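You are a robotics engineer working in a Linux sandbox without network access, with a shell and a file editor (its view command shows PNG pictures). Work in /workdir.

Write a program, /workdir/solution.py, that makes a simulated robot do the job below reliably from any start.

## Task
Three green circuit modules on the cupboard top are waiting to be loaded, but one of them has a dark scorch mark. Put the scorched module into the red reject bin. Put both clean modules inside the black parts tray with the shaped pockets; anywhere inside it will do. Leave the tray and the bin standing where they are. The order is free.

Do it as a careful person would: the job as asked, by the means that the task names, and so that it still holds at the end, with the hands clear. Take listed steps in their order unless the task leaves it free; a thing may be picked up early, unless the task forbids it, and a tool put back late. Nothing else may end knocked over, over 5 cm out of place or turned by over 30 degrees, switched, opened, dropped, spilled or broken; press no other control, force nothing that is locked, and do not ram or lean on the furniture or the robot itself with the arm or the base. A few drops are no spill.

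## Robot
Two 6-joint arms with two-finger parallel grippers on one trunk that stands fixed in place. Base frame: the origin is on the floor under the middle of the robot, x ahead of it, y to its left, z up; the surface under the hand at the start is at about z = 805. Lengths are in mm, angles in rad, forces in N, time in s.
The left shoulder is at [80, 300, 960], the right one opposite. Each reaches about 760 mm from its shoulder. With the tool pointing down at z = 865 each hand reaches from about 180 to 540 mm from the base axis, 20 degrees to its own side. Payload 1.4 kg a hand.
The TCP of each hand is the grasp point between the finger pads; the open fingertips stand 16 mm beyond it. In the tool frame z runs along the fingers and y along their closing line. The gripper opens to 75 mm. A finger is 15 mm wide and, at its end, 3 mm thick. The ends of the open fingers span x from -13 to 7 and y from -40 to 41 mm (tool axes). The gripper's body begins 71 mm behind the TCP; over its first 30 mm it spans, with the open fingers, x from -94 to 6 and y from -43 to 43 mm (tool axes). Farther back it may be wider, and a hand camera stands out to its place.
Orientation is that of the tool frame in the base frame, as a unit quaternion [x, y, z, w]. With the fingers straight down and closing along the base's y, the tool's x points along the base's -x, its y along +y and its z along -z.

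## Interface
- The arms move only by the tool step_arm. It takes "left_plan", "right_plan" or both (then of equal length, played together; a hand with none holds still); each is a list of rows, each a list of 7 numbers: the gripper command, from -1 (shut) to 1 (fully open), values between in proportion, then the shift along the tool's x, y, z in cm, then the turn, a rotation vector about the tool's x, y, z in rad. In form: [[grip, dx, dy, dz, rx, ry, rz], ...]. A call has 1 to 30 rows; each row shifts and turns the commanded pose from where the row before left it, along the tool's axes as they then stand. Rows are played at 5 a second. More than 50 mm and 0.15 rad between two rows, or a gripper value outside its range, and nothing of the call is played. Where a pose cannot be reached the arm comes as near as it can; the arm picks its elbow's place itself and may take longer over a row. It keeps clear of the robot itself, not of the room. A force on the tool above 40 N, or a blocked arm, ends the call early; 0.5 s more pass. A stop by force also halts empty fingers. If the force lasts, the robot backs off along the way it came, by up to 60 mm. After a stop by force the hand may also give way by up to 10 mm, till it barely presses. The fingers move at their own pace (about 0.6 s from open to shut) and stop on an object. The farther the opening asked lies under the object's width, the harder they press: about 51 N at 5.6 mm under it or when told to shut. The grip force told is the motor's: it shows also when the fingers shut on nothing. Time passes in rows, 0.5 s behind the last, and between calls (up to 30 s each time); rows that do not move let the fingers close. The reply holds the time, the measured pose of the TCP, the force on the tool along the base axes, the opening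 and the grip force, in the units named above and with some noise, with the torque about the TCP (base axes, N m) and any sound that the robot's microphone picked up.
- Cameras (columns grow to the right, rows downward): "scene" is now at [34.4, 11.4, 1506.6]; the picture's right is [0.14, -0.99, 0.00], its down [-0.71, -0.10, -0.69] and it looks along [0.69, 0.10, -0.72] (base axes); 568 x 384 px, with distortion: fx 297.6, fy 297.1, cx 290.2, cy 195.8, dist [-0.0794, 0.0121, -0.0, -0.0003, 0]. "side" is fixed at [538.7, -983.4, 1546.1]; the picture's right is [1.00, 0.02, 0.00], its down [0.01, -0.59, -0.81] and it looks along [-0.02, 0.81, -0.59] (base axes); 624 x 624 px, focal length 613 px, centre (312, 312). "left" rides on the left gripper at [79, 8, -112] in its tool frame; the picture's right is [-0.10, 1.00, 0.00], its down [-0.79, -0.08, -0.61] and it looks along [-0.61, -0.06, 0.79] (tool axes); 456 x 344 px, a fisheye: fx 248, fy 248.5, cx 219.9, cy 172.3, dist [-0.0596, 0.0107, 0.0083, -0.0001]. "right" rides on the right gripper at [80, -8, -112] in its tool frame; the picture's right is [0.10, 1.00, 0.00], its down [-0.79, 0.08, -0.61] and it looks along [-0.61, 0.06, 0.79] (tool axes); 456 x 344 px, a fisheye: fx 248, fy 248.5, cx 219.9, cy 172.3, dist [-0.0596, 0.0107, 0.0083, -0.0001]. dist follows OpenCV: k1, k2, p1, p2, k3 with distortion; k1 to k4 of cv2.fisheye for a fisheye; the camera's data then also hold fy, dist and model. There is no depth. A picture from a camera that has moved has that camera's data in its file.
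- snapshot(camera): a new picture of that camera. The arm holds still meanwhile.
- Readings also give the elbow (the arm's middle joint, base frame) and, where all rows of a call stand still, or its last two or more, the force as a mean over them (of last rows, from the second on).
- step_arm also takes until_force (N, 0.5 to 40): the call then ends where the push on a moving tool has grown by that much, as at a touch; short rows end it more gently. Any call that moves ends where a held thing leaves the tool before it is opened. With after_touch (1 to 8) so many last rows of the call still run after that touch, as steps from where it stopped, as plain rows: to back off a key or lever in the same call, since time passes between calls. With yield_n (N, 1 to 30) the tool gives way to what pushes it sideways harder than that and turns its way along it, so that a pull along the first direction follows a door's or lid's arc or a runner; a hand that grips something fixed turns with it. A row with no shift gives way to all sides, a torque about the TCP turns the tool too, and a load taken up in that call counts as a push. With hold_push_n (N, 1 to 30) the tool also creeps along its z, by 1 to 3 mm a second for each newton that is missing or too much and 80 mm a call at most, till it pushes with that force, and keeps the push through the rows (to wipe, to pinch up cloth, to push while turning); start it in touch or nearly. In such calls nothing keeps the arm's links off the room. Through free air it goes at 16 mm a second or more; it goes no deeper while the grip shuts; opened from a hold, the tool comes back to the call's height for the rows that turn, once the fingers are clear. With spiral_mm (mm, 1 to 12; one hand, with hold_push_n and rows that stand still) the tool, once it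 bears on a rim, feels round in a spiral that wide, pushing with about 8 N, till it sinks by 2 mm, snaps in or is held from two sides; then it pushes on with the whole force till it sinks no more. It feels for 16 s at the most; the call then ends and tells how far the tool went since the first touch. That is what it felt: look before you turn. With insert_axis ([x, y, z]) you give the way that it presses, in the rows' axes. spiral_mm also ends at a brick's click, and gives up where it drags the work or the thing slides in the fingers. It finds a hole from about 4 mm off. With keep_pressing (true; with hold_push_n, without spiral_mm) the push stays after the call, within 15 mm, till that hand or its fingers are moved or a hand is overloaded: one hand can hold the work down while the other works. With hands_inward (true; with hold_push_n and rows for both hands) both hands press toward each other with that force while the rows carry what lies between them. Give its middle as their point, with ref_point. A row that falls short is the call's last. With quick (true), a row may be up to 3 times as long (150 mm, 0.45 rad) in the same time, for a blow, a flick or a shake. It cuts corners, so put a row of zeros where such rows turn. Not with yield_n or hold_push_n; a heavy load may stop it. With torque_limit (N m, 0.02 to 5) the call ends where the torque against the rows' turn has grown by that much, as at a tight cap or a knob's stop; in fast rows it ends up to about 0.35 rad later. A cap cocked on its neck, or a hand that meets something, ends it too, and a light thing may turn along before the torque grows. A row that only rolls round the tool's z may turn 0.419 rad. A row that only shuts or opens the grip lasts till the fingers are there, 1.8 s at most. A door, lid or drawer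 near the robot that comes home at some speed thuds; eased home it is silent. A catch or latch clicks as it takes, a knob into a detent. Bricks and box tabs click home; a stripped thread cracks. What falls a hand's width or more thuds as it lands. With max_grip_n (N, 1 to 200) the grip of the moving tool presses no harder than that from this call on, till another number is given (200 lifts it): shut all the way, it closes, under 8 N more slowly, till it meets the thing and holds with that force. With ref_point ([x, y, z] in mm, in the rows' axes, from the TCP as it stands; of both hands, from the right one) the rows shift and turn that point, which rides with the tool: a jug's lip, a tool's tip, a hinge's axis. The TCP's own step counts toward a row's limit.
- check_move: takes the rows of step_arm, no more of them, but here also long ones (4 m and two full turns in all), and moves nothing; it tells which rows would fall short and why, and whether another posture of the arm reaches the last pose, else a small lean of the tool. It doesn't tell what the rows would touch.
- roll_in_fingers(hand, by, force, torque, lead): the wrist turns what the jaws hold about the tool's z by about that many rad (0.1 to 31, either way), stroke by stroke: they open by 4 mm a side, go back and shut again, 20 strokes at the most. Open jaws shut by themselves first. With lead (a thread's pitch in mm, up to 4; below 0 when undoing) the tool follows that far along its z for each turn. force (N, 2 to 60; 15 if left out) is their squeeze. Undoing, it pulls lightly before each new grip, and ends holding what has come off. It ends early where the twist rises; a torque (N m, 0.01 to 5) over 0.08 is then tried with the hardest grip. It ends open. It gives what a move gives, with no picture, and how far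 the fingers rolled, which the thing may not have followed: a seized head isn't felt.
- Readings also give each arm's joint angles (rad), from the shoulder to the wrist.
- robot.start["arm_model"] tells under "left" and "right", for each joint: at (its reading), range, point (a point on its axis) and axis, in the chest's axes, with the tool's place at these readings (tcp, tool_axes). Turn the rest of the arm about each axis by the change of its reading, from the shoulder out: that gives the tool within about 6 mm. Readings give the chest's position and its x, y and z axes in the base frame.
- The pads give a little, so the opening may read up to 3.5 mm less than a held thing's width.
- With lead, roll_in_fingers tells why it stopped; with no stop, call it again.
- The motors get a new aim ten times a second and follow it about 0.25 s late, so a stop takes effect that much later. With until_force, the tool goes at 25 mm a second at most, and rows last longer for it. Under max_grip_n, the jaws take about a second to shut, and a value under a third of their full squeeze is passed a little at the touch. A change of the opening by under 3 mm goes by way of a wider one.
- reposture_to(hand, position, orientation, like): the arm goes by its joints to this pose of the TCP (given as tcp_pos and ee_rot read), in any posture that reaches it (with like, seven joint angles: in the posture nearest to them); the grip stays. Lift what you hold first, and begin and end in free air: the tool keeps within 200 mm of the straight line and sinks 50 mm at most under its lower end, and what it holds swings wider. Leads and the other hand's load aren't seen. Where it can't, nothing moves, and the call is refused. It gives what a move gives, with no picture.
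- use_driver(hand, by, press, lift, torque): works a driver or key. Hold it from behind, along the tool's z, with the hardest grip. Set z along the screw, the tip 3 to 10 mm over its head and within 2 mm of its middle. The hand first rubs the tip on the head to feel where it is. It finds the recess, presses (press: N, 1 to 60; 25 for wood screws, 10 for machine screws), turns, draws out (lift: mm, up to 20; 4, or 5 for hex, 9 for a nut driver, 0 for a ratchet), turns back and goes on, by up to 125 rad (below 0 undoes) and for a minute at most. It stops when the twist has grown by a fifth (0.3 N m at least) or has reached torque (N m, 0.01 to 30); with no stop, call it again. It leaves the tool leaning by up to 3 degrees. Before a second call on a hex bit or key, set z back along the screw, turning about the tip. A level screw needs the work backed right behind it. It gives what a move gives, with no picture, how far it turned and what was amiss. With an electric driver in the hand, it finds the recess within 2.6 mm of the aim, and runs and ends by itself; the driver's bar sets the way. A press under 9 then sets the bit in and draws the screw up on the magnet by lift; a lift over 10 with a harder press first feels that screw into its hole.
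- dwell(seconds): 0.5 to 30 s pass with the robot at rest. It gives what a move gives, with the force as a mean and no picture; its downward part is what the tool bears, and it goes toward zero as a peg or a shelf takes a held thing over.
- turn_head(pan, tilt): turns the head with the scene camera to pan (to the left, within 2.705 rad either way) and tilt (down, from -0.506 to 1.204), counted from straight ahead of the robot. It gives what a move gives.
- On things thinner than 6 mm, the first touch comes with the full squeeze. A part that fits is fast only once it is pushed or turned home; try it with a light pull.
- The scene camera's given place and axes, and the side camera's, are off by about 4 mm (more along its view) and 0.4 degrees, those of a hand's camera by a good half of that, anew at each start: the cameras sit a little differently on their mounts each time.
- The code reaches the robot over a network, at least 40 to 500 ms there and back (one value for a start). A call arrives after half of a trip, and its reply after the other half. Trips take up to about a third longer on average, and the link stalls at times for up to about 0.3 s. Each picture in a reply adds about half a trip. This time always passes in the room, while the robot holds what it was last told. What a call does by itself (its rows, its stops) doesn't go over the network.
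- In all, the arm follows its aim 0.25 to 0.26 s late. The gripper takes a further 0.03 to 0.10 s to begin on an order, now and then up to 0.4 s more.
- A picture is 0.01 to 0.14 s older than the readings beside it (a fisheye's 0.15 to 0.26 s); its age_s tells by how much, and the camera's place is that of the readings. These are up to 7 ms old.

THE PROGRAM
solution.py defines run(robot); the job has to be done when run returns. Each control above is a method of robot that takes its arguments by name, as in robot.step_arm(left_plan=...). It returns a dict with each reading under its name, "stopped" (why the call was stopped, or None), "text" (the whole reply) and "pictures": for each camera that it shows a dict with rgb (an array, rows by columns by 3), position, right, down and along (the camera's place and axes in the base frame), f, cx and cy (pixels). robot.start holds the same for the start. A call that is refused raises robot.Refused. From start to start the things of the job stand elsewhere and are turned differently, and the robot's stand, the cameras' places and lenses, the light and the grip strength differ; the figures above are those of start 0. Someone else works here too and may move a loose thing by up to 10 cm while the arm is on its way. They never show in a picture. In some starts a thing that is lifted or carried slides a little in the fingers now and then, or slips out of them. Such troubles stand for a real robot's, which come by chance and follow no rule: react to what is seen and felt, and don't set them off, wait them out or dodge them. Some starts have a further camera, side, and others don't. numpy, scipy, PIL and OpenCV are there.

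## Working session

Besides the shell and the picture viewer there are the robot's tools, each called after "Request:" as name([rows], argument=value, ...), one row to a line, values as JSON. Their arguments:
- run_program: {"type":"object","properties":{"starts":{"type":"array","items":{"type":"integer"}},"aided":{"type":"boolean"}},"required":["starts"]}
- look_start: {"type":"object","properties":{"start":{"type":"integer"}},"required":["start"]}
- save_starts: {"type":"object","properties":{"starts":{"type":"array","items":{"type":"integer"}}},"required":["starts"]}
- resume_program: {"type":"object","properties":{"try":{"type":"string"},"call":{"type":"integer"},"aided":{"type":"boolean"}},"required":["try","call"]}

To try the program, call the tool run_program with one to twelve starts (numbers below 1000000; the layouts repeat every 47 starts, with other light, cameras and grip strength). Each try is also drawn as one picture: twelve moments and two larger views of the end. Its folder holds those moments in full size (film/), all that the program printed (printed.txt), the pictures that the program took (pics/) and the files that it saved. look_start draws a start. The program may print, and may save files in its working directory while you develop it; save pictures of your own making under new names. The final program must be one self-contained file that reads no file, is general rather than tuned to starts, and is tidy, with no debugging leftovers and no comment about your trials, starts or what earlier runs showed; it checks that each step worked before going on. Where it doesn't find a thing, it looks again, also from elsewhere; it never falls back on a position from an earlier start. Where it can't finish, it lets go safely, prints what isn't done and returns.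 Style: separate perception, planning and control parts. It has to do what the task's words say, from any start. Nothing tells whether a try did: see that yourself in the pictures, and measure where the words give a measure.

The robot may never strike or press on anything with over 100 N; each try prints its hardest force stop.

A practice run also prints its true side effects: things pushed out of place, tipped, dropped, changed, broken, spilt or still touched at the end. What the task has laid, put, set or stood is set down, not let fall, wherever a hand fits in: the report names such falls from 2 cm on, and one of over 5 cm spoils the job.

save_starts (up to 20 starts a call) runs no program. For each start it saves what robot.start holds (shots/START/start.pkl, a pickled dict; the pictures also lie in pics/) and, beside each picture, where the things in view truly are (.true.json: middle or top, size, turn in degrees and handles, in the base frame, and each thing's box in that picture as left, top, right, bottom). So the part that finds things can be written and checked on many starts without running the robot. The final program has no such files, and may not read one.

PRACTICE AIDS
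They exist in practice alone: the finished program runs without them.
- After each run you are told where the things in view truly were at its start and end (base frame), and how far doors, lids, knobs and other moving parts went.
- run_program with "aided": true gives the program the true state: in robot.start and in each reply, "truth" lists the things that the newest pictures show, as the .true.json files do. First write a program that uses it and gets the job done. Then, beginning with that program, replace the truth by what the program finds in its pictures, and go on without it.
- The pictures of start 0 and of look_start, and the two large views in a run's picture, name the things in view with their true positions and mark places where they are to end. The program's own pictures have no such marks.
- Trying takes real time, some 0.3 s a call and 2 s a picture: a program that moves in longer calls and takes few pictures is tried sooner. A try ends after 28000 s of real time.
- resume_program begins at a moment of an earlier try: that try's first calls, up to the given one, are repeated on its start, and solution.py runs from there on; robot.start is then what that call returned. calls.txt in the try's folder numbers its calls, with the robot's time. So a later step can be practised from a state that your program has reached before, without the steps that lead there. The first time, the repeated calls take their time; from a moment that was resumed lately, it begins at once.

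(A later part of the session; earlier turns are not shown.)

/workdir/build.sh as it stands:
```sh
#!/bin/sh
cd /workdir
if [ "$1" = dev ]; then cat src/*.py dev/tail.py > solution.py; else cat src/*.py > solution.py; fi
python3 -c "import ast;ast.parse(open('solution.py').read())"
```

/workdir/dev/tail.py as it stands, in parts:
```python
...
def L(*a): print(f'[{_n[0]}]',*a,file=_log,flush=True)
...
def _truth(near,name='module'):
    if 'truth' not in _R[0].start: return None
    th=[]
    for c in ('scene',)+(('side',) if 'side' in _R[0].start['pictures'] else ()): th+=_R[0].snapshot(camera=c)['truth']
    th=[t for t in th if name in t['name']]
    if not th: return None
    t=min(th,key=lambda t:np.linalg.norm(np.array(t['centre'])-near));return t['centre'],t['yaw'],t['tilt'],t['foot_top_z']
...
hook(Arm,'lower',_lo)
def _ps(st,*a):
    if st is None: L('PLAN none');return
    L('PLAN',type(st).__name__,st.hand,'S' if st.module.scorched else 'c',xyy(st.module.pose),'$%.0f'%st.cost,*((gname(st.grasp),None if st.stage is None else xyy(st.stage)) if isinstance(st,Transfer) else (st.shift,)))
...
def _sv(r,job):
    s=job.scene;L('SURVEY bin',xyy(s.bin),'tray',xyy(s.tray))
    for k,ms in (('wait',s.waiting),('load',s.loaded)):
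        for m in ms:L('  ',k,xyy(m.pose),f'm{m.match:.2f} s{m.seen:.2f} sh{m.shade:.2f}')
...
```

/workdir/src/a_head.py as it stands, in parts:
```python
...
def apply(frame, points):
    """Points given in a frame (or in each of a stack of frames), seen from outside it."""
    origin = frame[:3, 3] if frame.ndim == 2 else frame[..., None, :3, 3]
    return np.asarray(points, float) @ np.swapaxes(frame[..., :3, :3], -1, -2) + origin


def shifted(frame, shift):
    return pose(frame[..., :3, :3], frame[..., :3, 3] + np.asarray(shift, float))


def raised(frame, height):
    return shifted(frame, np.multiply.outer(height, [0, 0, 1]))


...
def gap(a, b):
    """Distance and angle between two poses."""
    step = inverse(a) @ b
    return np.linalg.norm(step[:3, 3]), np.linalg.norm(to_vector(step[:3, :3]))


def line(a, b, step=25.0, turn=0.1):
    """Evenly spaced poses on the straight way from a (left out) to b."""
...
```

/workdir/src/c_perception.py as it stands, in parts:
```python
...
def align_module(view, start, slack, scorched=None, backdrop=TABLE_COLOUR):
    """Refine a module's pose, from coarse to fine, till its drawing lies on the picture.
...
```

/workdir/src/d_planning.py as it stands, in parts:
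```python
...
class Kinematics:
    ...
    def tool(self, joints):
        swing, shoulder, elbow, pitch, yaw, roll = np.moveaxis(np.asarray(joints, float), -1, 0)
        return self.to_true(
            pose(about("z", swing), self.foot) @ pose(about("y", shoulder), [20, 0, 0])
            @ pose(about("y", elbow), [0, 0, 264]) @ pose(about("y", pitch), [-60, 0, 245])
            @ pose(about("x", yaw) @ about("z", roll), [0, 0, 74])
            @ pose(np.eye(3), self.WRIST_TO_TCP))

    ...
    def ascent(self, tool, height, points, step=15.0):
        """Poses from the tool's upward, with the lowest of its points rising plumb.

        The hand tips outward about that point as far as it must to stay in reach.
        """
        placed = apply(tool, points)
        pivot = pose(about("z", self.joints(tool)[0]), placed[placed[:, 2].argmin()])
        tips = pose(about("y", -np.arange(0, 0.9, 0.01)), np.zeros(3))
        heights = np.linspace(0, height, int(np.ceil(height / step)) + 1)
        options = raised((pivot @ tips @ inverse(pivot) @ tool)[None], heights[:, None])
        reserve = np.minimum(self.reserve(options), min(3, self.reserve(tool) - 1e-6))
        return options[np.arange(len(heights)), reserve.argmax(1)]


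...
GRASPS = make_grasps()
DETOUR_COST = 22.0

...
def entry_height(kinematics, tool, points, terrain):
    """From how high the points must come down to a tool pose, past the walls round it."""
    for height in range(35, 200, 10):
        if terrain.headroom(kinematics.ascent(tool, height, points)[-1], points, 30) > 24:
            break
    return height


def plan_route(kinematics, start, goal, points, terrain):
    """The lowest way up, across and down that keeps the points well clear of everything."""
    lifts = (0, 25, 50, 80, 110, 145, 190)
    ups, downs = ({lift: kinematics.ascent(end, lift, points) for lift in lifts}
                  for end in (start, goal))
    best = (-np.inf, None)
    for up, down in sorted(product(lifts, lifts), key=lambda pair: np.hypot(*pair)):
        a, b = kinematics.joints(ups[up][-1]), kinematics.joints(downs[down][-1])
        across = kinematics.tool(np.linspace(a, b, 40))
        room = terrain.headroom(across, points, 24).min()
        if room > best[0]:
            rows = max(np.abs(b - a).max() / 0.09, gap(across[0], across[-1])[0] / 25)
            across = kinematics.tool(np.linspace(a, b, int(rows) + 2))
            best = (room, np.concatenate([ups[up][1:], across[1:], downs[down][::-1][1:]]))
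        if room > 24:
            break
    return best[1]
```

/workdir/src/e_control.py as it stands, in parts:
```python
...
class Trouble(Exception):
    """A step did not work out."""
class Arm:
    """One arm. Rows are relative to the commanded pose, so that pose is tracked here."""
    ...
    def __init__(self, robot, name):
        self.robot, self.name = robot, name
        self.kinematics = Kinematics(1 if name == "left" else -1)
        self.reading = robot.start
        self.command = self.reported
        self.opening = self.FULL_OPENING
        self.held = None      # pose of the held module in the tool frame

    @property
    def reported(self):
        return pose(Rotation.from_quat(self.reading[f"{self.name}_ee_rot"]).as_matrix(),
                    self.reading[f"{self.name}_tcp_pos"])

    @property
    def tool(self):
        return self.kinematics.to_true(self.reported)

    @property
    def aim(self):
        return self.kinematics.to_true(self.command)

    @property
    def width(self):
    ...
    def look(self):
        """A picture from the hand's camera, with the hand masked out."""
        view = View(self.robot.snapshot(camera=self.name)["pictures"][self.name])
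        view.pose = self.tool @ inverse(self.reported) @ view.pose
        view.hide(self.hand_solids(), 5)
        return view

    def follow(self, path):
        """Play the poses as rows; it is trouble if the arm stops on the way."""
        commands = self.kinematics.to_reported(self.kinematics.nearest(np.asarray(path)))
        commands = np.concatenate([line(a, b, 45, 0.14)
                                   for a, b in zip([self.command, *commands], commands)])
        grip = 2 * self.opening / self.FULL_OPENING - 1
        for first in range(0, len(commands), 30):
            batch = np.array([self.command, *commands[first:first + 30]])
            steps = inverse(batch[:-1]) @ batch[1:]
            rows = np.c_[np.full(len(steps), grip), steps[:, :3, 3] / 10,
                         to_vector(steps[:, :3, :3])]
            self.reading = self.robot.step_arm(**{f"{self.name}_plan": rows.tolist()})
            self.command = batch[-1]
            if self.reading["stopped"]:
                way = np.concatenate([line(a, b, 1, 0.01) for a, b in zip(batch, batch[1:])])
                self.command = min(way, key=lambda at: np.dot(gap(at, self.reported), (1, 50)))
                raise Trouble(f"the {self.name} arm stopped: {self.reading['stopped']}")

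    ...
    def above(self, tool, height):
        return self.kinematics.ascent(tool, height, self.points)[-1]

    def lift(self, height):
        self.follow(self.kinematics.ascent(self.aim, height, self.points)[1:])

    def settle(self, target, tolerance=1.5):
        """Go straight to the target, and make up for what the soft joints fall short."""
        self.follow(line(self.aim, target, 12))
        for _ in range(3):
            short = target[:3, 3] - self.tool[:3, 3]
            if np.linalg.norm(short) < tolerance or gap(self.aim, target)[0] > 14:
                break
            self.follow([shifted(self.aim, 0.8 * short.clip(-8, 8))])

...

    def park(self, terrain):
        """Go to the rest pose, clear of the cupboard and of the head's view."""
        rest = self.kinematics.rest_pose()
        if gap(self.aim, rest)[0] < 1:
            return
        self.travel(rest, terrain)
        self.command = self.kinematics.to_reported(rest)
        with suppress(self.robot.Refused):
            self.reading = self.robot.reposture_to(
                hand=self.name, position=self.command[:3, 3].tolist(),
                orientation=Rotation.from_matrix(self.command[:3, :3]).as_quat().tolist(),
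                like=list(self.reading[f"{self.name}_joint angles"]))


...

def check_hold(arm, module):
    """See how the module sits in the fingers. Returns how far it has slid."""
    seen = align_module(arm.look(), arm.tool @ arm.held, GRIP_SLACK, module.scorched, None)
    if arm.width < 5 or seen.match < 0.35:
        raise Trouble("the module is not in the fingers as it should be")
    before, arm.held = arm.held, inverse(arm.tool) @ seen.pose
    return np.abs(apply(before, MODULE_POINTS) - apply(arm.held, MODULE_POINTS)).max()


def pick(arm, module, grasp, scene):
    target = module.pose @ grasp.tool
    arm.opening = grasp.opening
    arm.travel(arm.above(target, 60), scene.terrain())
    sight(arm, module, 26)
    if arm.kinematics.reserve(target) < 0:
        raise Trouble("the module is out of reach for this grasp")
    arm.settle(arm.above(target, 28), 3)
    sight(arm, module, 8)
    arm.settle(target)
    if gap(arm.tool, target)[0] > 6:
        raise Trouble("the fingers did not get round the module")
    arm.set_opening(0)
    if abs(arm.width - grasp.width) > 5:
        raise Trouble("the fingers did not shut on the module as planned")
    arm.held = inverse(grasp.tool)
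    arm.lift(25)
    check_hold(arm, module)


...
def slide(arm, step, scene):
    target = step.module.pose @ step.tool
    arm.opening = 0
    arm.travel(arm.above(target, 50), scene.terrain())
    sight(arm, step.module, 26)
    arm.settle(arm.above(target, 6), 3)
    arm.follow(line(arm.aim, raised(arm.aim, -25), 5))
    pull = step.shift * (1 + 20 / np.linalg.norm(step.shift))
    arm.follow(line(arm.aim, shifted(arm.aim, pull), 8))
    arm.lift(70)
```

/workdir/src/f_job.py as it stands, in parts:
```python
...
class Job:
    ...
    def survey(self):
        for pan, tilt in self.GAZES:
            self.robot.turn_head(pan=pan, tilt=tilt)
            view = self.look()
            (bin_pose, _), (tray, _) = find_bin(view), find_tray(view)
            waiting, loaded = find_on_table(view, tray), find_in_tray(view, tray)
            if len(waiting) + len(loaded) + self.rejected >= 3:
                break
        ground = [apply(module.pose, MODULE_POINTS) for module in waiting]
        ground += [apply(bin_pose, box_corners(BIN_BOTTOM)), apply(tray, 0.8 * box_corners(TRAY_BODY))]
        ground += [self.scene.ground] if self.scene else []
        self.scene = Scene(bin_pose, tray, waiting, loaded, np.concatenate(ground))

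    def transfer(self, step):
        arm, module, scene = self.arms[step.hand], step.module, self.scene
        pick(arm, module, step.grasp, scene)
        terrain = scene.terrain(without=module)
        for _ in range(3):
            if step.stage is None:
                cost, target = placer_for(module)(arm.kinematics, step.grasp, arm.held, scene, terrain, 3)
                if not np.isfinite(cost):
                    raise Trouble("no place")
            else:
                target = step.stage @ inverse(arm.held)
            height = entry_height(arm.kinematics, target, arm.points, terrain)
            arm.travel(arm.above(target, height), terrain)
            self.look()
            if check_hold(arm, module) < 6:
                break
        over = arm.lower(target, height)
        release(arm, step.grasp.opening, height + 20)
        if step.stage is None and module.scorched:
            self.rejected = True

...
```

View /workdir/view/a.png

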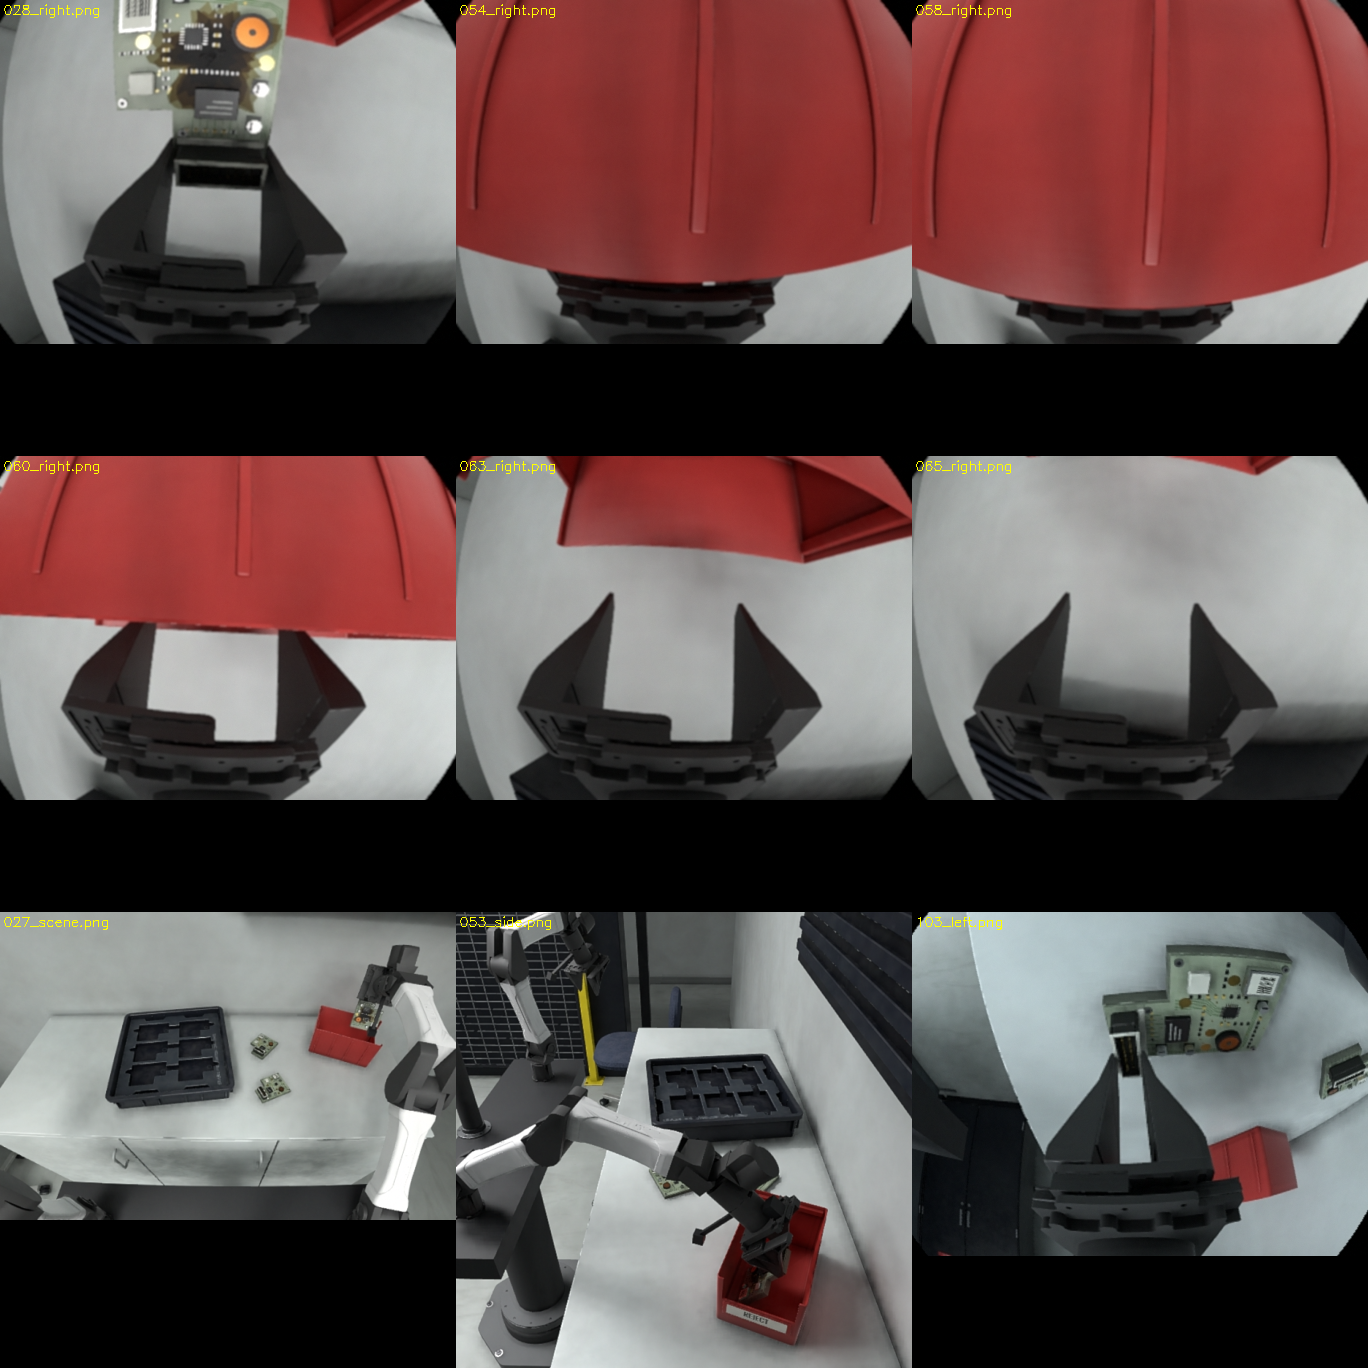

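```bash
cd /workdir && python3 - <<'EOF'
p='src/e_control.py';s=open(p).read()
a=s.index('    def settle');b=s.index('    def park')
s=s[:a]+'''    def settle(self, target):
        """Go straight to the target, and make up for what the soft joints fall short."""
        self.follow(line(self.aim, shifted(target, (0.6 * self.lead).clip(-5, 5)), 12))
        for _ in range(3):
            short = target[:3, 3] - self.tool[:3, 3]
            if np.linalg.norm(short) < 2 or gap(self.aim, target)[0] > 14:
                break
            self.follow([shifted(self.aim, 0.8 * short.clip(-8, 8))])

    def lower(self, target, height):
        """Come down on the target from that height, and go on till something bears the hand.

        Returns how far over the target the hand has ended.
        """
        path = self.kinematics.ascent(raised(target, -48), height + 48, self.points, 6)[::-1]
        done, levels, lead = 0, {0: self.tool[2, 3]}, self.lead * [1, 1, 0] / 2
        while done < len(path) - 1:
            rows = 4 if self.tool[2, 3] - target[2, 3] > 25 and self.lead[2] > -12 else 2
            self.follow(shifted(path[done + 1:done + 1 + rows], lead))
            done += rows
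            levels[done] = self.tool[2, 3]
            earlier = max((row for row in levels if row <= done - 4), default=None)
            stalled = earlier is not None and levels[earlier] - levels[done] < 7
            if self.lead[2] < (-5 if stalled else -18):
                break
            lead = ((lead + self.lead * [1, 1, 0]) / 2).clip(-7, 7)
        self.follow([raised(self.aim, 10)])
        return self.tool[2, 3] - target[2, 3]

'''+s[b:]
s=s.replace('''    @property
    def width(self):''','''    @property
    def lead(self):
        """How far the commanded pose lies ahead of the tool."""
        return self.command[:3, 3] - self.reported[:3, 3]

    @property
    def width(self):''')
s=s.replace('''        path = self.kinematics.ascent(raised(target, -48), height + 48, self.points, 6)[::-1]
''','''        path = np.r_[self.kinematics.ascent(target, height, self.points, 6)[::-1],
                     self.kinematics.ascent(target, -60, self.points, 6)[1:]]
''')
s=s.replace('    arm.settle(arm.above(target, 28), 3)\n','    arm.follow(line(arm.aim, arm.above(target, 26), 12))\n')
s=s.replace('arm.settle(arm.above(target, 6), 3)','arm.settle(arm.above(target, 6))')
s=s.replace('arm.lift(25)','arm.lift(42)')
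s=s.replace('''                raise Trouble(f"the {self.name} arm''','''                if "now the measured one" in self.reading["stopped"]:
                    self.command = self.reported
                raise Trouble(f"the {self.name} arm''')
s=s.replace('def check_hold(arm, module):','def check_hold(arm, module, grasp):').replace('arm.width < 5 or','abs(arm.width - grasp.width) > 2.5 or').replace('check_hold(arm, module)','check_hold(arm, module, grasp)')
open(p,'w').write(s)
p='src/d_planning.py';s=open(p).read()
s=s.replace('int(np.ceil(height / step)) + 1','int(np.ceil(abs(height) / step)) + 1')
s=s.replace('points, 30) > 24:','points, 30) > CLEARANCE:').replace('if room > 24:','if room > CLEARANCE:').replace('DETOUR_COST = 22.0','CLEARANCE = 34.0\nDETOUR_COST = 22.0')
open(p,'w').write(s)
p='src/f_job.py';s=open(p).read()
s=s.replace('check_hold(arm, module)','check_hold(arm, module, step.grasp)').replace('            self.look()\n','').replace('height + 20','height + 30')
open(p,'w').write(s)
p='dev/tail.py';s=open(p).read()
s=s.replace("def _ps(","""_J=[None];_low=Arm.lower
def _low2(arm,t,h):
    job=_J[0];P=arm.tool@arm.held
    if h>80:
        H=arm.held;arm.held=None;v=job.look();arm.held=H
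        m=align_module(v,P,(10,10,10,.03,.03,.03),True,None);c=apply(P,[0,0,15]);B=job.scene.bin[:3,3]
        a,b=_truth(c),_truth(c,'bin')
        if a and b: e=np.array(a[0])-[b[0][0],b[0][1],805]-(c-B)
        else: e=None
        L('ATBIN m%.2f s%.2f'%(m.match,m.seen),'scenecorr',apply(m.pose,[0,0,15])-c,'trueerr',e,a,b)
    return _low(arm,t,h)
Arm.lower=_low2
def _ps(""").replace("    s=job.scene;","    _J[0]=job;s=job.scene;")
open(p,'w').write(s)
EOF
./build.sh dev
```

```text
(no output)
```

Request:
run_program(starts=[1,2,3,4,5,6], aided=true)

```text
start 1: the program ran to its end; ended at 352 s after 199 calls; force stops 0; side effects: none; picture: runs/009_start1/film.png
truly, at the start (base frame, mm): scorched control module middle [419.0, -331.0, 820.0], turned 139.0 degrees; red reject bin middle [676.0, -305.0, 867.0], turned -96.0 degrees; control module middle [439.0, -167.0, 820.0], turned 5.0 degrees; high parts tray middle [569.0, 224.0, 847.0], turned -132.0 degrees; control module middle [610.0, -160.0, 820.0], turned -90.0 degrees
truly, at the end (base frame, mm): scorched control module middle [653.0, -311.0, 824.0], turned -100.0 degrees; red reject bin middle [676.0, -305.0, 867.0], turned -96.0 degrees; control module middle [483.0, 206.0, 886.0], turned 2.0 degrees; high parts tray middle [563.0, 226.0, 847.0], turned -133.0 degrees; control module middle [594.0, 272.0, 886.0], turned 4.0 degrees
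truly, parts that move: right stock cupboard door turns from 0 (shut) to 88 (open) degrees: 0 at the start, 0 to 0 on the way, 0 at the end
the module is not where it was seen
the module is not where it was seen
the module is not where it was seen
the module is not where it was seen
the module is not where it was seen
the module is not where it was seen

start 2: the program ran to its end; ended at 193 s after 101 calls; force stops 0; side effects: none; picture: runs/009_start2/film.png
truly, at the start (base frame, mm): scorched control module middle [404.0, -129.0, 820.0], turned -54.0 degrees; red reject bin middle [738.0, -220.0, 867.0], turned 177.0 degrees; control module middle [347.0, 31.0, 820.0], turned 6.0 degrees; high parts tray middle [566.0, 347.0, 847.0], turned -98.0 degrees; control module middle [526.0, 23.0, 820.0], turned -68.0 degrees
truly, at the end (base frame, mm): scorched control module middle [739.0, -251.0, 824.0], turned -95.0 degrees; red reject bin middle [739.0, -220.0, 867.0], turned 177.0 degrees; control module middle [504.0, 281.0, 886.0], turned 36.0 degrees; high parts tray middle [566.0, 347.0, 847.0], turned -98.0 degrees; control module middle [558.0, 418.0, 886.0], turned 40.0 degrees
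the module is not where it was seen

start 3: the program ran to its end; ended at 214 s after 129 calls; force stops 0; side effects: none; picture: runs/009_start3/film.png
truly, at the start (base frame, mm): scorched control module middle [411.0, -102.0, 820.0], turned 72.0 degrees; red reject bin middle [806.0, -152.0, 867.0], turned -29.0 degrees; control module middle [399.0, 119.0, 820.0], turned 178.0 degrees; high parts tray middle [602.0, 461.0, 847.0], turned -16.0 degrees; control module middle [601.0, 67.0, 820.0], turned -156.0 degrees
truly, at the end (base frame, mm): scorched control module middle [797.0, -192.0, 824.0], turned -94.0 degrees; red reject bin middle [807.0, -152.0, 867.0], turned -29.0 degrees; control module middle [509.0, 415.0, 886.0], turned 111.0 degrees; high parts tray middle [602.0, 461.0, 847.0], turned -16.0 degrees; control module middle [626.0, 498.0, 886.0], turned -152.0 degrees
truly, parts that move: middle stock cupboard door turns from 0 (shut) to 88 (open) degrees: 0 at the start, 0 to 0 on the way, 0 at the end

start 4: the program ran to its end; ended at 304 s after 201 calls; force stops 0; side effects: scorched control module was let fall 5 cm into its place; picture: runs/009_start4/film.png
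truly, at the start (base frame, mm): scorched control module middle [446.0, -392.0, 820.0], turned -137.0 degrees; red reject bin middle [802.0, -375.0, 867.0], turned 25.0 degrees; control module middle [468.0, -227.0, 820.0], turned -122.0 degrees; high parts tray middle [609.0, 213.0, 847.0], turned -97.0 degrees; control module middle [684.0, -138.0, 820.0], turned 118.0 degrees
truly, at the end (base frame, mm): scorched control module middle [804.0, -378.0, 824.0], turned -81.0 degrees; red reject bin middle [802.0, -376.0, 867.0], turned 25.0 degrees; control module middle [560.0, 148.0, 886.0], turned 36.0 degrees; high parts tray middle [609.0, 213.0, 847.0], turned -97.0 degrees; control module middle [614.0, 293.0, 886.0], turned 40.0 degrees
truly, parts that move: right stock cupboard door turns from 0 (shut) to 88 (open) degrees: 0 at the start, 0 to 0 on the way, 0 at the end
the module is not where it was seen
the module is not in the fingers as it should be

start 5: the program ran to its end; ended at 326 s after 207 calls; force stops 0; side effects: none; picture: runs/009_start5/film.png
truly, at the start (base frame, mm): scorched control module middle [429.0, -434.0, 820.0], turned -8.0 degrees; red reject bin middle [778.0, -421.0, 867.0], turned 135.0 degrees; control module middle [465.0, -221.0, 820.0], turned 101.0 degrees; high parts tray middle [601.0, 161.0, 847.0], turned -21.0 degrees; control module middle [710.0, -168.0, 820.0], turned 98.0 degrees
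truly, at the end (base frame, mm): scorched control module middle [783.0, -425.0, 824.0], turned -132.0 degrees; red reject bin middle [778.0, -421.0, 867.0], turned 135.0 degrees; control module middle [508.0, 111.0, 886.0], turned -156.0 degrees; high parts tray middle [601.0, 161.0, 847.0], turned -21.0 degrees; control module middle [596.0, 253.0, 886.0], turned 27.0 degrees
truly, parts that move: right stock cupboard door turns from 0 (shut) to 88 (open) degrees: 0 at the start, 0 to 0 on the way, 0 at the end
the module is not where it was seen
no place
no place
no place

start 6: the program ran to its end; ended at 161 s after 100 calls; force stops 0; side effects: none; picture: runs/009_start6/film.png
truly, at the start (base frame, mm): scorched control module middle [377.0, -40.0, 820.0], turned 109.0 degrees; red reject bin middle [716.0, -147.0, 867.0], turned 72.0 degrees; control module middle [371.0, 113.0, 820.0], turned 12.0 degrees; high parts tray middle [577.0, 448.0, 847.0], turned 90.0 degrees; control module middle [639.0, 87.0, 820.0], turned 177.0 degrees
truly, at the end (base frame, mm): scorched control module middle [701.0, -142.0, 824.0], turned -130.0 degrees; red reject bin middle [716.0, -147.0, 867.0], turned 72.0 degrees; control module middle [528.0, 384.0, 886.0], turned 44.0 degrees; high parts tray middle [577.0, 448.0, 847.0], turned 90.0 degrees; control module middle [537.0, 530.0, 886.0], turned 126.0 degrees
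truly, parts that move: middle stock cupboard door turns from 0 (shut) to 88 (open) degrees: 0 at the start, 0 to 0 on the way, 0 at the end
```

```bash
cd /workdir; grep -h -A0 ATBIN runs/009*/log.txt | cut -c1-200; grep -v "   move" runs/009_start1/log.txt | cut -c1-150 | head -90
```

```text
[26] ATBIN m0.79 s0.60 scenecorr [-2.  -2.6  5.8] trueerr [10.3 -8.9 -3.4] ([633.0, -319.0, 1010.0], -97.0, 40, [954.0, 1066.0]) ([676.0, -305.0, 867.0], -96.0, 0, [805.0, 930.0])
--
[50] ATBIN m0.82 s0.25 scenecorr [ 0.3  3.7 -3.3] trueerr [ 7.7  0.4 -6.8] ([721.0, -250.0, 983.0], -90.0, 65, [924.0, 1042.0]) ([738.0, -220.0, 867.0], 177.0, 0, [805.0, 930.0])
--
[73] ATBIN m0.28 s0.17 scenecorr [ 0.1 -0.5  0.9] trueerr [ -4.3   7.7 -19.7] ([758.0, -191.0, 995.0], -90.0, 76, [931.0, 1060.0]) ([806.0, -152.0, 867.0], -29.0, 0, [805.0, 930.0])
--
[27] ATBIN m0.00 s0.00 scenecorr [0. 0. 0.] trueerr [ 0.2 -7.4  3.7] ([762.0, -366.0, 1031.0], -90.0, 82, [972.0, 1090.0]) ([802.0, -375.0, 867.0], 25.0, 0, [805.0, 930.0])
--
[61] ATBIN m0.82 s0.21 scenecorr [ 1.4  4.4 -2. ] trueerr [11.4 -1.6 -9.3] ([759.0, -421.0, 1012.0], -110.0, 76, [945.0, 1079.0]) ([778.0, -421.0, 867.0], 135.0, 0, [805.0, 930.0])
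--
[47] ATBIN m0.72 s0.58 scenecorr [-1.2 -0.5  3.1] trueerr [ 9.3 -3.1 -4.7] ([671.0, -148.0, 1013.0], -90.0, 66, [946.0, 1081.0]) ([716.0, -147.0, 867.0], 72.0, 0, [805.0, 930.0])
[8] SURVEY bin [ 690.8 -311.2  805.   -96.8] tray [580.9 232.9 805.   48.1]
[8]    wait [ 445.8 -167.2  805.     4.9] m0.92 s1.00 sh1.02
[8]    wait [ 425.8 -333.8  805.   139.5] m0.90 s1.00 sh0.29
[8]    wait [ 620.7 -160.4  805.   -90.4] m0.89 s1.00 sh1.09
[8] PLAN Transfer right S [ 425.8 -333.8  805.   139.5] $22 pinch2+12 None
[10]   align m0.91 s1.00 [-1.1 -2.1  0.7 -2.  -0.7 -1.7]
[10] sight shift [1.7 0.3 1. ] skew [ 1.6 -0.7 -2. ]
[12]   align m0.91 s0.98 [ 2.1  0.6  0.7  0.  -0.1 -0.3]
[12] sight shift [2.2 0.8 0.3] skew [ 1.5 -0.8 -2.3]
[16]   settle err [ 2.  -0.3  1.3] ang 1.7 lead [-6.  -0.7 -7.1] res 80
[19]   align m0.82 s0.88 [ 2.1  0.4 -0.7  0.8 -1.5  0. ]
[19] hold slid 2.6584574079180605 w 15.8
[21]   align m0.69 s0.88 [ 1.2  0.4 -0.3  0.6  0.6 -0.3]
[21] hold slid 1.7488245871634618 w 15.8
[26] ATBIN m0.79 s0.60 scenecorr [-2.  -2.6  5.8] trueerr [10.3 -8.9 -3.4] ([633.0, -319.0, 1010.0], -97.0, 40, [954.0, 1066.0]) ([676.0, -305.0, 867.
[37] lower over -3.231774901375843 pred [ 651.5 -312.4  854.9] yaw -102 tilt 33 low 804 true ([646.0, -315.0, 854.0], -100.0, 27, [809.0, 899.0])
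[43] SURVEY bin [ 690.8 -311.5  805.   -96.6] tray [580.8 232.7 805.   48.1]
[43]    wait [ 445.8 -167.2  805.     4.9] m0.92 s1.00 sh1.04
[43]    wait [ 620.7 -160.3  805.   -90.4] m0.89 s1.00 sh1.09
[43] PLAN Transfer left c [ 445.8 -167.2  805.     4.9] $18 pinch+34 None
[45]   align m0.90 s1.00 [-7.8  3.3 12.2 -5.1 -2.3  1.5]
[45] TROUBLE in sight the module is not where it was seen
[51] SURVEY bin [ 690.7 -311.3  805.   -96.5] tray [580.8 232.7 805.   48.1]
[51]    wait [ 445.8 -167.2  805.     4.9] m0.92 s1.00 sh1.04
[51]    wait [ 620.7 -160.4  805.   -90.4] m0.89 s1.00 sh1.09
[51] PLAN Transfer left c [ 445.8 -167.2  805.     4.9] $20 pinch+42 None
[53]   align m0.89 s1.00 [-15.6   7.7  15.5  -5.6  -2.4   1.5]
[53] TROUBLE in sight the module is not where it was seen
[59] SURVEY bin [ 690.7 -311.2  805.   -96.5] tray [580.8 232.7 805.   48.1]
[59]    wait [ 445.8 -167.2  805.     4.9] m0.92 s1.00 sh1.04
[59]    wait [ 620.7 -160.4  805.   -90.4] m0.89 s1.00 sh1.10
[59] PLAN Transfer left c [ 445.8 -167.2  805.     4.9] $20 tabB+34 None
[62]   align m0.45 s1.00 [ -0.6 -13.2  -5.6  10.7   5.2  -5.8]
[62] TROUBLE in sight the module is not where it was seen
[68] SURVEY bin [ 690.8 -311.5  805.   -96.6] tray [580.8 232.7 805.   48.1]
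[68]    wait [ 445.8 -167.2  805.     4.9] m0.92 s1.00 sh1.04
[68]    wait [ 620.7 -160.4  805.   -90.4] m0.89 s1.00 sh1.09
[68] PLAN Transfer left c [ 445.8 -167.2  805.     4.9] $23 tabB+24 None
[70]   align m0.90 s0.99 [ 0.8 10.  12.7 -4.8 -2.3 -4.4]
[70] TROUBLE in sight the module is not where it was seen
[76] SURVEY bin [ 690.7 -311.3  805.   -96.5] tray [580.8 232.7 805.   48.1]
[76]    wait [ 445.8 -167.2  805.     4.9] m0.92 s1.00 sh1.03
[76]    wait [ 620.7 -160.4  805.   -90.4] m0.89 s1.00 sh1.10
[76] PLAN Transfer left c [ 445.8 -167.2  805.     4.9] $29 tabB+42 None
[79]   align m0.89 s1.00 [10.1 15.  16.1 -4.4 -2.7  7.3]
[79] TROUBLE in sight the module is not where it was seen
[85] SURVEY bin [ 690.8 -311.1  805.   -96.6] tray [580.7 232.9 805.   48.1]
[85]    wait [ 445.8 -167.2  805.     4.9] m0.92 s1.00 sh1.03
[85]    wait [ 620.7 -160.4  805.   -90.4] m0.89 s1.00 sh1.09
[85] PLAN Transfer right c [ 445.8 -167.2  805.     4.9] $29 pinch+0 [428.7 -59.7 805.   35.2]
[87]   align m0.92 s0.92 [ 0.9 -1.2 -2.5 -1.6 -0.6 -0. ]
[87] sight shift [ 3.9 -5.   4.1] skew [-0.1 -0.2 -2.3]
[89]   align m0.92 s0.89 [0.5 0.3 0.2 0.3 0.4 0.1]
[89] sight shift [ 4.5 -3.6  3.6] skew [ 0.2 -0.6 -2.3]
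[93]   settle err [0.6 1.3 4.3] ang 1.6 lead [ -4.2  -0.4 -13.2] res 53
[96]   align m0.89 s0.85 [-1.9  0.3 -3.3  0.1  1.3 -0.3]
[96] hold slid 4.350808193884227 w 15.6
[98]   align m0.85 s0.86 [-0.  -0.9 -0.  -0.2  0.2 -0. ]
[98] hold slid 0.8811784296503475 w 15.6
[105] lower over 1.8526398882274862 pred [429.5 -59.7 821.9] yaw 35 tilt 1 low 806 true ([424.0, -62.0, 820.0], 35.0, 0, [805.0, 836.0])
[111] SURVEY bin [ 690.7 -311.4  805.   -96.6] tray [580.8 233.1 805.   48.1]
[111]    wait [430.2 -61.7 805.   34.9] m0.91 s1.00 sh1.03
[111]    wait [ 620.7 -160.4  805.   -90.4] m0.89 s1.00 sh1.11
[111] PLAN Transfer left c [430.2 -61.7 805.   34.9] $5 pinch+0 None
[113]   align m0.90 s0.93 [-1.4 -2.3  2.7 -6.2 -0.9 -4.5]
[113] sight shift [ 3.  10.4  3.4] skew [-6.2  1.2  1.4]
[115]   align m0.22 s0.77 [-5.9  2.8 13.2  3.1  1.6 -3.8]
[115] TROUBLE in sight the module is not where it was seen
[121] SURVEY bin [ 690.7 -311.5  805.   -96.6] tray [581.  233.6 805.   47.9]
[121]    wait [ 620.7 -160.3  805.   -90.4] m0.89 s1.00 sh1.09
[121]    wait [494.5 -42.6 805.   35.9] m0.89 s1.00 sh1.03
[121] PLAN Transfer left c [494.5 -42.6 805.   35.9] $10 pinch+24 None
[123]   align m0.89 s1.00 [-6.1  1.   7.3  0.3  0.5  2.5]
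[123] sight shift [ 7.3 13.3 -4.2] skew [-4.9  0.8  3.6]
[125]   align m0.88 s0.97 [-0.6 -0.1 -0.9  0.   0.4 -0.2]
[125] sight shift [ 8.8 14.8 -3.4] skew [-5.   0.3  3.4]
[129]   settle err [ 1.3 -0.7  3.1] ang 1.6 lead [ -4.6   2.  -11.9] res 53
[132]   align m0.78 s0.87 [-1.2  1.5 -4.4  1.2 -0.  -0.5]
[132] hold slid 4.374104011928807 w 15.5
[134]   align m0.80 s0.87 [-1.2  1.2 -0.1  0.1  0.7  0.5]
[134] hold slid 1.6470848783702223 w 15.5
[141] lower over 0.6940411386785854 pred [495.6 223.2 889.5] yaw 2 tilt 2 low 873 true ([482.0, 206.0, 890.0], 2.0, 5, [869.0, 911.0])
[142] REACH 0.0
right_joint angles: [-1.0, -0.195, 0.0, 1.648, 1.299, 1.573, 0.002]
right_elbow: [43.6, -273.4, 1219.3]
left joints allow a turn about the tool's z of: [2.269, -1.92]
chest position: [0.2, 0.0, 959.9]
chest axes: [[1.0, 0.0, 0.0], [0.0, 1.0, 0.0], [0.0, 0.0, 1.0]]
head pan, tilt: [-0.002, 0.902]
[147] SURVEY bin [ 690.7 -311.4  805.   -96.5] tray [574.7 235.1 805.   46.8]
```

View /workdir/runs/009_start1/film.png

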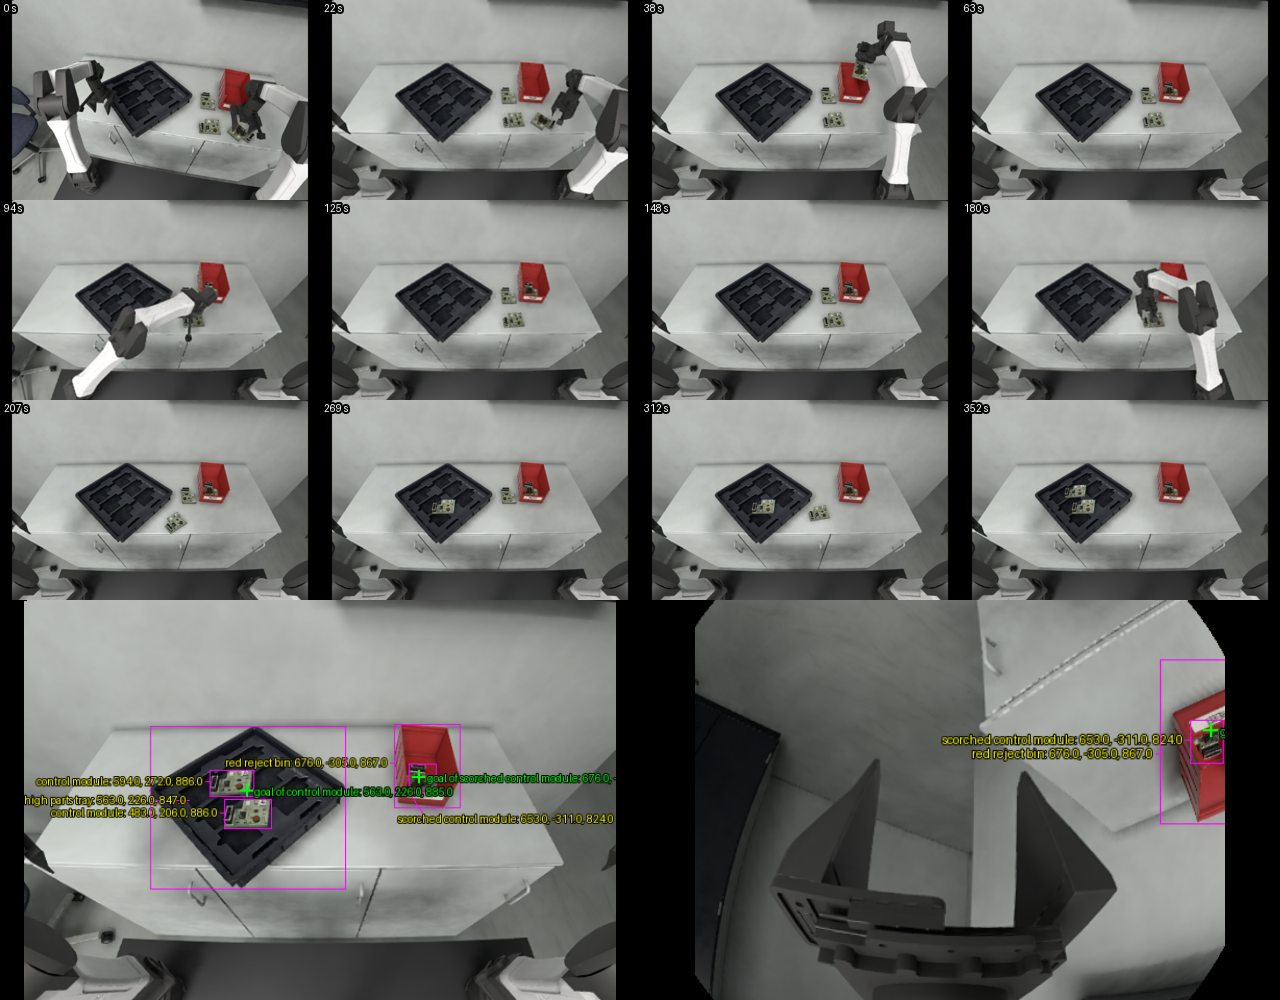

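```bash
cd /workdir && grep -E "^\[1(3[0-9]|4[0-5])\]" runs/009_start1/log.txt | cut -c1-130; echo; grep -E "^\[([89]|[1-4][0-9])\]" runs/009_start4/log.txt | cut -c1-160; echo;  grep -v "   move" runs/009_start5/log.txt | grep -E "PLAN|sight|hold|lower|TROUBLE"| cut -c1-170 | head -50
```

```text
[130]     move 2 [456.7 -20.  839.1] lag [ 7.8 -4.6 15.5] F [4.4, -3.4, 4.7] w 15.6
[131]     move 3 [444.9  -9.8 852.8] lag [ -4.    5.6 -12.8] F [0.1, 0.8, -2.6] w 15.5
[132]   align m0.78 s0.87 [-1.2  1.5 -4.4  1.2 -0.  -0.5]
[132] hold slid 4.374104011928807 w 15.5
[133]     move 24 [468.8 266.  936.1] lag [-2.1  0.2 -5.8] F [6.5, -1.1, 0.9] w 15.5
[134]   align m0.80 s0.87 [-1.2  1.2 -0.1  0.1  0.7  0.5]
[134] hold slid 1.6470848783702223 w 15.5
[135]     move 4 [470.4 266.6 919.6] lag [-1.6  0.9  1. ] F [-2.5, -0.2, -0.7] w 15.5
[136]     move 2 [471.7 266.2 909.8] lag [-0.5  0.9  2.9] F [0.0, -1.0, 0.4] w 15.5
[137]     move 2 [477.9 265.  907.2] lag [ 6.  -0.1 12.3] F [2.5, 0.5, 7.0] w 15.5
[138]     move 2 [477.2 265.  907. ] lag [ 8.8 -0.5 24.1] F [1.4, -0.3, 10.4] w 15.5
[139]     move 1 [477.1 265.1 907.6] lag [ 8.7 -0.4 14.7] F [-1.3, -0.4, 3.8] w 15.5
[141] lower over 0.6940411386785854 pred [495.6 223.2 889.5] yaw 2 tilt 2 low 873 true ([482.0, 206.0, 890.0], 2.0, 5, [869.0, 911
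[142] REACH 0.0
[142]     move 2 [478.  264.9 908.8] lag [ 9.6 -0.6 15.9] F [1.6, 0.8, 0.8] w 45.2
[143]     move 5 [464.5 265.7 949.2] lag [-3.9  0.2 -8.7] F [0.0, -0.2, -2.7] w 45.2
[144]     move 16 [ 199.8  530.1 1050.9] lag [ -6.5   1.1 -14.6] F [2.9, 2.7, 2.8] w 45.2

[8] SURVEY bin [ 812.9 -385.5  805.    25.2] tray [621.9 204.8 805.   82.8]
[8]    wait [ 690.8 -145.2  805.   118.3] m0.93 s1.00 sh0.88
[8]    wait [ 473.6 -233.4  805.  -122.4] m0.91 s1.00 sh1.01
[8]    wait [ 451.2 -399.4  805.  -137.4] m0.89 s1.00 sh0.28
[8] PLAN Transfer right S [ 451.2 -399.4  805.  -137.4] $68 tabA+0 None
[9]     move 16 [ 492.2 -420.2  884.2] lag [ 1.4 -1.4  2.2] F [4.0, -1.9, 2.3] w 75.0
[10]   align m0.89 s0.77 [-0.1 -1.3  1.3 -5.4 -0.7 -1.4]
[10] sight shift [ 0.1 -5.5  3.7] skew [-0.7 -5.4 -1.4]
[11]     move 4 [ 490.1 -419.   851.6] lag [-0.7 -0.3  3.6] F [-14.2, 4.8, -0.3] w 75.0
[12]   align m0.88 s0.85 [ 0.4 -0.8  2.3  0.  -1.2 -0.4]
[12] sight shift [ 2.  -7.7  1.7] skew [-1.8 -5.4 -1.8]
[13]     move 3 [ 493.1 -421.5  825.2] lag [ 1.9 -2.9  5.3] F [0.1, -1.1, 2.2] w 75.0
[14]     move 1 [ 493.1 -420.8  824.2] lag [ 3.7 -4.4  6.8] F [7.6, -3.3, 4.1] w 75.0
[15]     move 1 [ 492.8 -420.5  824. ] lag [ 5.3 -5.7  8.4] F [8.4, -3.4, 4.2] w 75.0
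[16]     move 1 [ 492.4 -420.1  824.1] lag [ 6.5 -6.7 10.1] F [6.9, -3.0, 5.2] w 75.0
[16]   settle err [ 1.6 -1.3  2.1] ang 2.5 lead [-4.9  5.4 -8. ] res 26
[17]     move 2 [ 490.  -420.9  823.1] lag [ 4.1 -7.5  9.1] F [4.5, -3.0, 4.2] w 53.3
[18]     move 3 [ 483.4 -418.   845.7] lag [ -2.5  -4.6 -10.3] F [-2.2, -0.3, -3.1] w 53.3
[19]   align m0.85 s0.77 [-0.4 -5.4  0.3 -0.6  0.  -1.1]
[19] hold slid 6.2034684213436115 w 53.3
[21]     move 31 [ 777.4 -355.8 1074.8] lag [-0.5 -2.4 -2.1] F [3.6, -0.9, 1.8] w 53.3
[22]   align m0.68 s0.74 [-1.8 -1.4  2.  -1.2  3.   1.5]
[22] hold slid 5.437186206510219 w 53.3
[27] ATBIN m0.00 s0.00 scenecorr [0. 0. 0.] trueerr [ 0.2 -7.4  3.7] ([762.0, -366.0, 1031.0], -90.0, 82, [972.0, 1090.0]) ([802.0, -375.0, 867.0], 25.0, 0, [80
[28]     move 4 [ 778.9 -353.4 1049.9] lag [-2.4 -0.9 -4.3] F [-13.5, 0.8, -3.2] w 53.3
[29]     move 4 [ 783.5 -353.6 1026.7] lag [-2.1 -0.6 -4.6] F [-1.2, -0.6, 0.2] w 53.3
[30]     move 4 [ 787.1 -354.1 1002.4] lag [-2.  -0.6 -5.8] F [-15.8, 2.0, -2.5] w 53.3
[31]     move 4 [ 787.7 -354.   982.3] lag [-3.7 -0.3 -2.8] F [4.4, -0.2, 1.2] w 53.3
[32]     move 4 [ 790.6 -354.3  958.4] lag [-3.8 -0.2 -3.5] F [-0.8, -0.5, 0.8] w 53.3
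[33]     move 4 [ 792.5 -354.8  934.4] lag [-4.6 -0.3 -4.3] F [-0.6, -0.3, -0.7] w 53.3
[34]     move 2 [ 794.5 -354.2  921. ] lag [-4.3  0.4 -5.8] F [-14.1, 0.7, -0.2] w 53.3
[35]     move 2 [ 796.  -355.2  917.9] lag [-3.  -0.2  3.1] F [4.5, 0.2, 1.9] w 53.3
[36]     move 2 [ 799.5 -356.   917.1] lag [ 1.1 -1.2 14.3] F [-7.1, 0.3, 1.2] w 53.3
[37]     move 1 [ 799.5 -355.3  917.5] lag [ 1.1 -0.5  4.7] F [-2.4, 0.3, 0.7] w 53.3
[39] lower over -15.349014123744723 pred [ 789.1 -368.2  870.8] yaw -88 tilt 76 low 811 true ([780.0, -364.0, 875.0], -90.0, 75, [815.0, 935.0])
[40]     move 2 [ 800.  -354.2  918.7] lag [1.6 0.6 5.9] F [1.1, 0.1, -0.1] w 74.9
[41]     move 12 [ 776.2 -352.4 1099.2] lag [  1.6   0.4 -18.6] F [-9.4, 1.8, -4.2] w 74.9
[42]     move 25 [ 200.9 -523.8 1070.5] lag [ 1.4 -1.9 -0.1] F [-0.2, 2.0, -1.4] w 74.9
[45] SURVEY bin [ 813.5 -386.8  805.    25.3] tray [622.  204.8 805.   82.9]
[45]    wait [ 690.9 -145.3  805.   118.3] m0.92 s1.00 sh0.89
[45]    wait [ 473.7 -233.4  805.  -122.4] m0.91 s1.00 sh1.02
[45] PLAN Transfer right c [ 473.7 -233.4  805.  -122.4] $42 tabA+12 [ 469.8 -163.   805.   -27. ]
[46]     move 21 [ 517.3 -239.6  889.7] lag [2.4 1.  6.6] F [3.9, 0.9, 2.7] w 74.9
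[47]   align m0.92 s0.79 [ 1.9 -0.2 -2.1  1.3 -0.2 -0.2]
[47] sight shift [ 0.1 -2.9  3.1] skew [-2.  -4.1 -1.9]
[48]     move 3 [ 516.6 -239.1  854.7] lag [1.7 1.5 5.6] F [5.6, 0.8, 2.3] w 74.9
[49]   align m0.21 s0.93 [-3.9  9.2 -8.9 -5.1  6.3  2.2]
[49] TROUBLE in sight the module is not where it was seen

[8] PLAN Transfer right S [ 430.7 -438.7  805.    -8.4] $34 tabA-12 None
[11] TROUBLE in sight the module is not where it was seen
[18] PLAN Transfer right c [ 465.5 -224.3  805.   101.2] $21 pinch2+42 None
[20] sight shift [ 5.1 -9.2  0.4] skew [ 0.6 -2.2  1.4]
[22] sight shift [  4.9 -11.3  -0.5] skew [-0.  -2.1  1.8]
[27] hold slid 13.633266807588306 w 15.4
[30] hold slid 14.796547206160142 w 15.4
[32] hold slid 0.6534489543642792 w 15.4
[38] lower over 8.868639809706224 pred [511.1 104.8 897.2] yaw -155 tilt 3 low 880 true ([509.0, 110.0, 887.0], -156.0, 1, [870.0, 903.0])
[44] PLAN Transfer right S [ 475.6 -501.3  805.    -7.7] $34 tabA+0 None
[46] sight shift [ 0.1 -7.2  0.8] skew [-2.4 -1.3  2.5]
[48] sight shift [ 0.6 -2.4 -2.9] skew [-0.4  0.8  2.8]
[53] hold slid 3.745755720581659 w 53.4
[56] hold slid 5.409953879981211 w 53.4
[73] lower over 5.377936993268008 pred [ 776.9 -424.6  882.1] yaw -116 tilt 68 low 816 true ([779.0, -421.0, 875.0], -111.0, 69, [809.0, 941.0])
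[79] PLAN Transfer right c [ 710.5 -169.4  805.    98.8] $51 tabB+42 None
[81] sight shift [-0.2 -2.8 -5.7] skew [0.8 1.7 2.1]
[83] sight shift [-1.1 -1.5 -7.5] skew [1.  1.1 1.9]
[88] hold slid 24.258583423298703 w 52.8
[94] PLAN Transfer right c [ 699.3 -171.2  805.    99.3] $52 tabB+34 [ 462.6 -141.9  805.    50.9]
[96] sight shift [-1.9 -3.  -6.7] skew [0.6 2.  1.9]
[98] sight shift [-1.2 -3.8 -8.7] skew [0.9 1.5 2.1]
[104] hold slid 33.53267200068591 w 53.1
[106] hold slid 40.569161661922934 w 53.1
[108] hold slid 5.425707398062873 w 53.1
[116] lower over 21.934496387219838 pred [ 464.9 -137.2  847.1] yaw 52 tilt 5 low 827 true ([477.0, -156.0, 820.0], 48.0, 0, [805.0, 835.0])
[122] PLAN Transfer left c [ 472.1 -161.6  805.    53.5] $21 tabB+34 None
[125] sight shift [-2.1  1.2 -4.6] skew [-2.4  0.2  0.2]
[127] sight shift [-3.3  1.8 -4.3] skew [-2.  -1.   0.1]
[132] hold slid 41.76602404791008 w 53.4
[139] PLAN Transfer left c [ 464.8 -154.9  805.    55.2] $27 tabB+42 None
[142] sight shift [-3.   1.1 -4.4] skew [-2.2  0.   0.5]
[144] sight shift [-2.7  2.1 -5.5] skew [-1.9 -1.8  0.1]
[149] hold slid 19.523804208025425 w 52.8
[156] PLAN Transfer right c [ 458.8 -150.1  805.    55.6] $38 pinch+0 [ 462.6 -160.8  805.   -35.5]
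[158] sight shift [ -1.1 -12.7   1.1] skew [-1.1  1.5  1.8]
[160] sight shift [ -0.9 -11.5  -1.1] skew [-0.3  1.4  1.8]
[165] hold slid 2.5628367609634637 w 15.5
[167] hold slid 2.074172517967707 w 15.5
[174] lower over 2.1190763936649546 pred [ 464.2 -157.9  820. ] yaw -36 tilt 1 low 804 true ([465.0, -151.0, 821.0], -37.0, 1, [805.0, 837.0])
[180] PLAN Transfer left c [ 460.5 -159.6  805.   -36.3] $15 pinch+34 None
[183] sight shift [-1.5  1.6 -4. ] skew [-2.8 -0.1  0.2]
[185] sight shift [-1.6  0.7 -6. ] skew [-2.5  0.1  0.3]
[190] hold slid 2.3611935413594836 w 15.6
[192] hold slid 1.3121550149251178 w 15.6
[201] lower over -8.038074638755347 pred [596.1 256.  881.5] yaw 26 tilt 4 low 863 true ([594.0, 255.0, 889.0], 25.0, 5, [869.0, 910.0])
```

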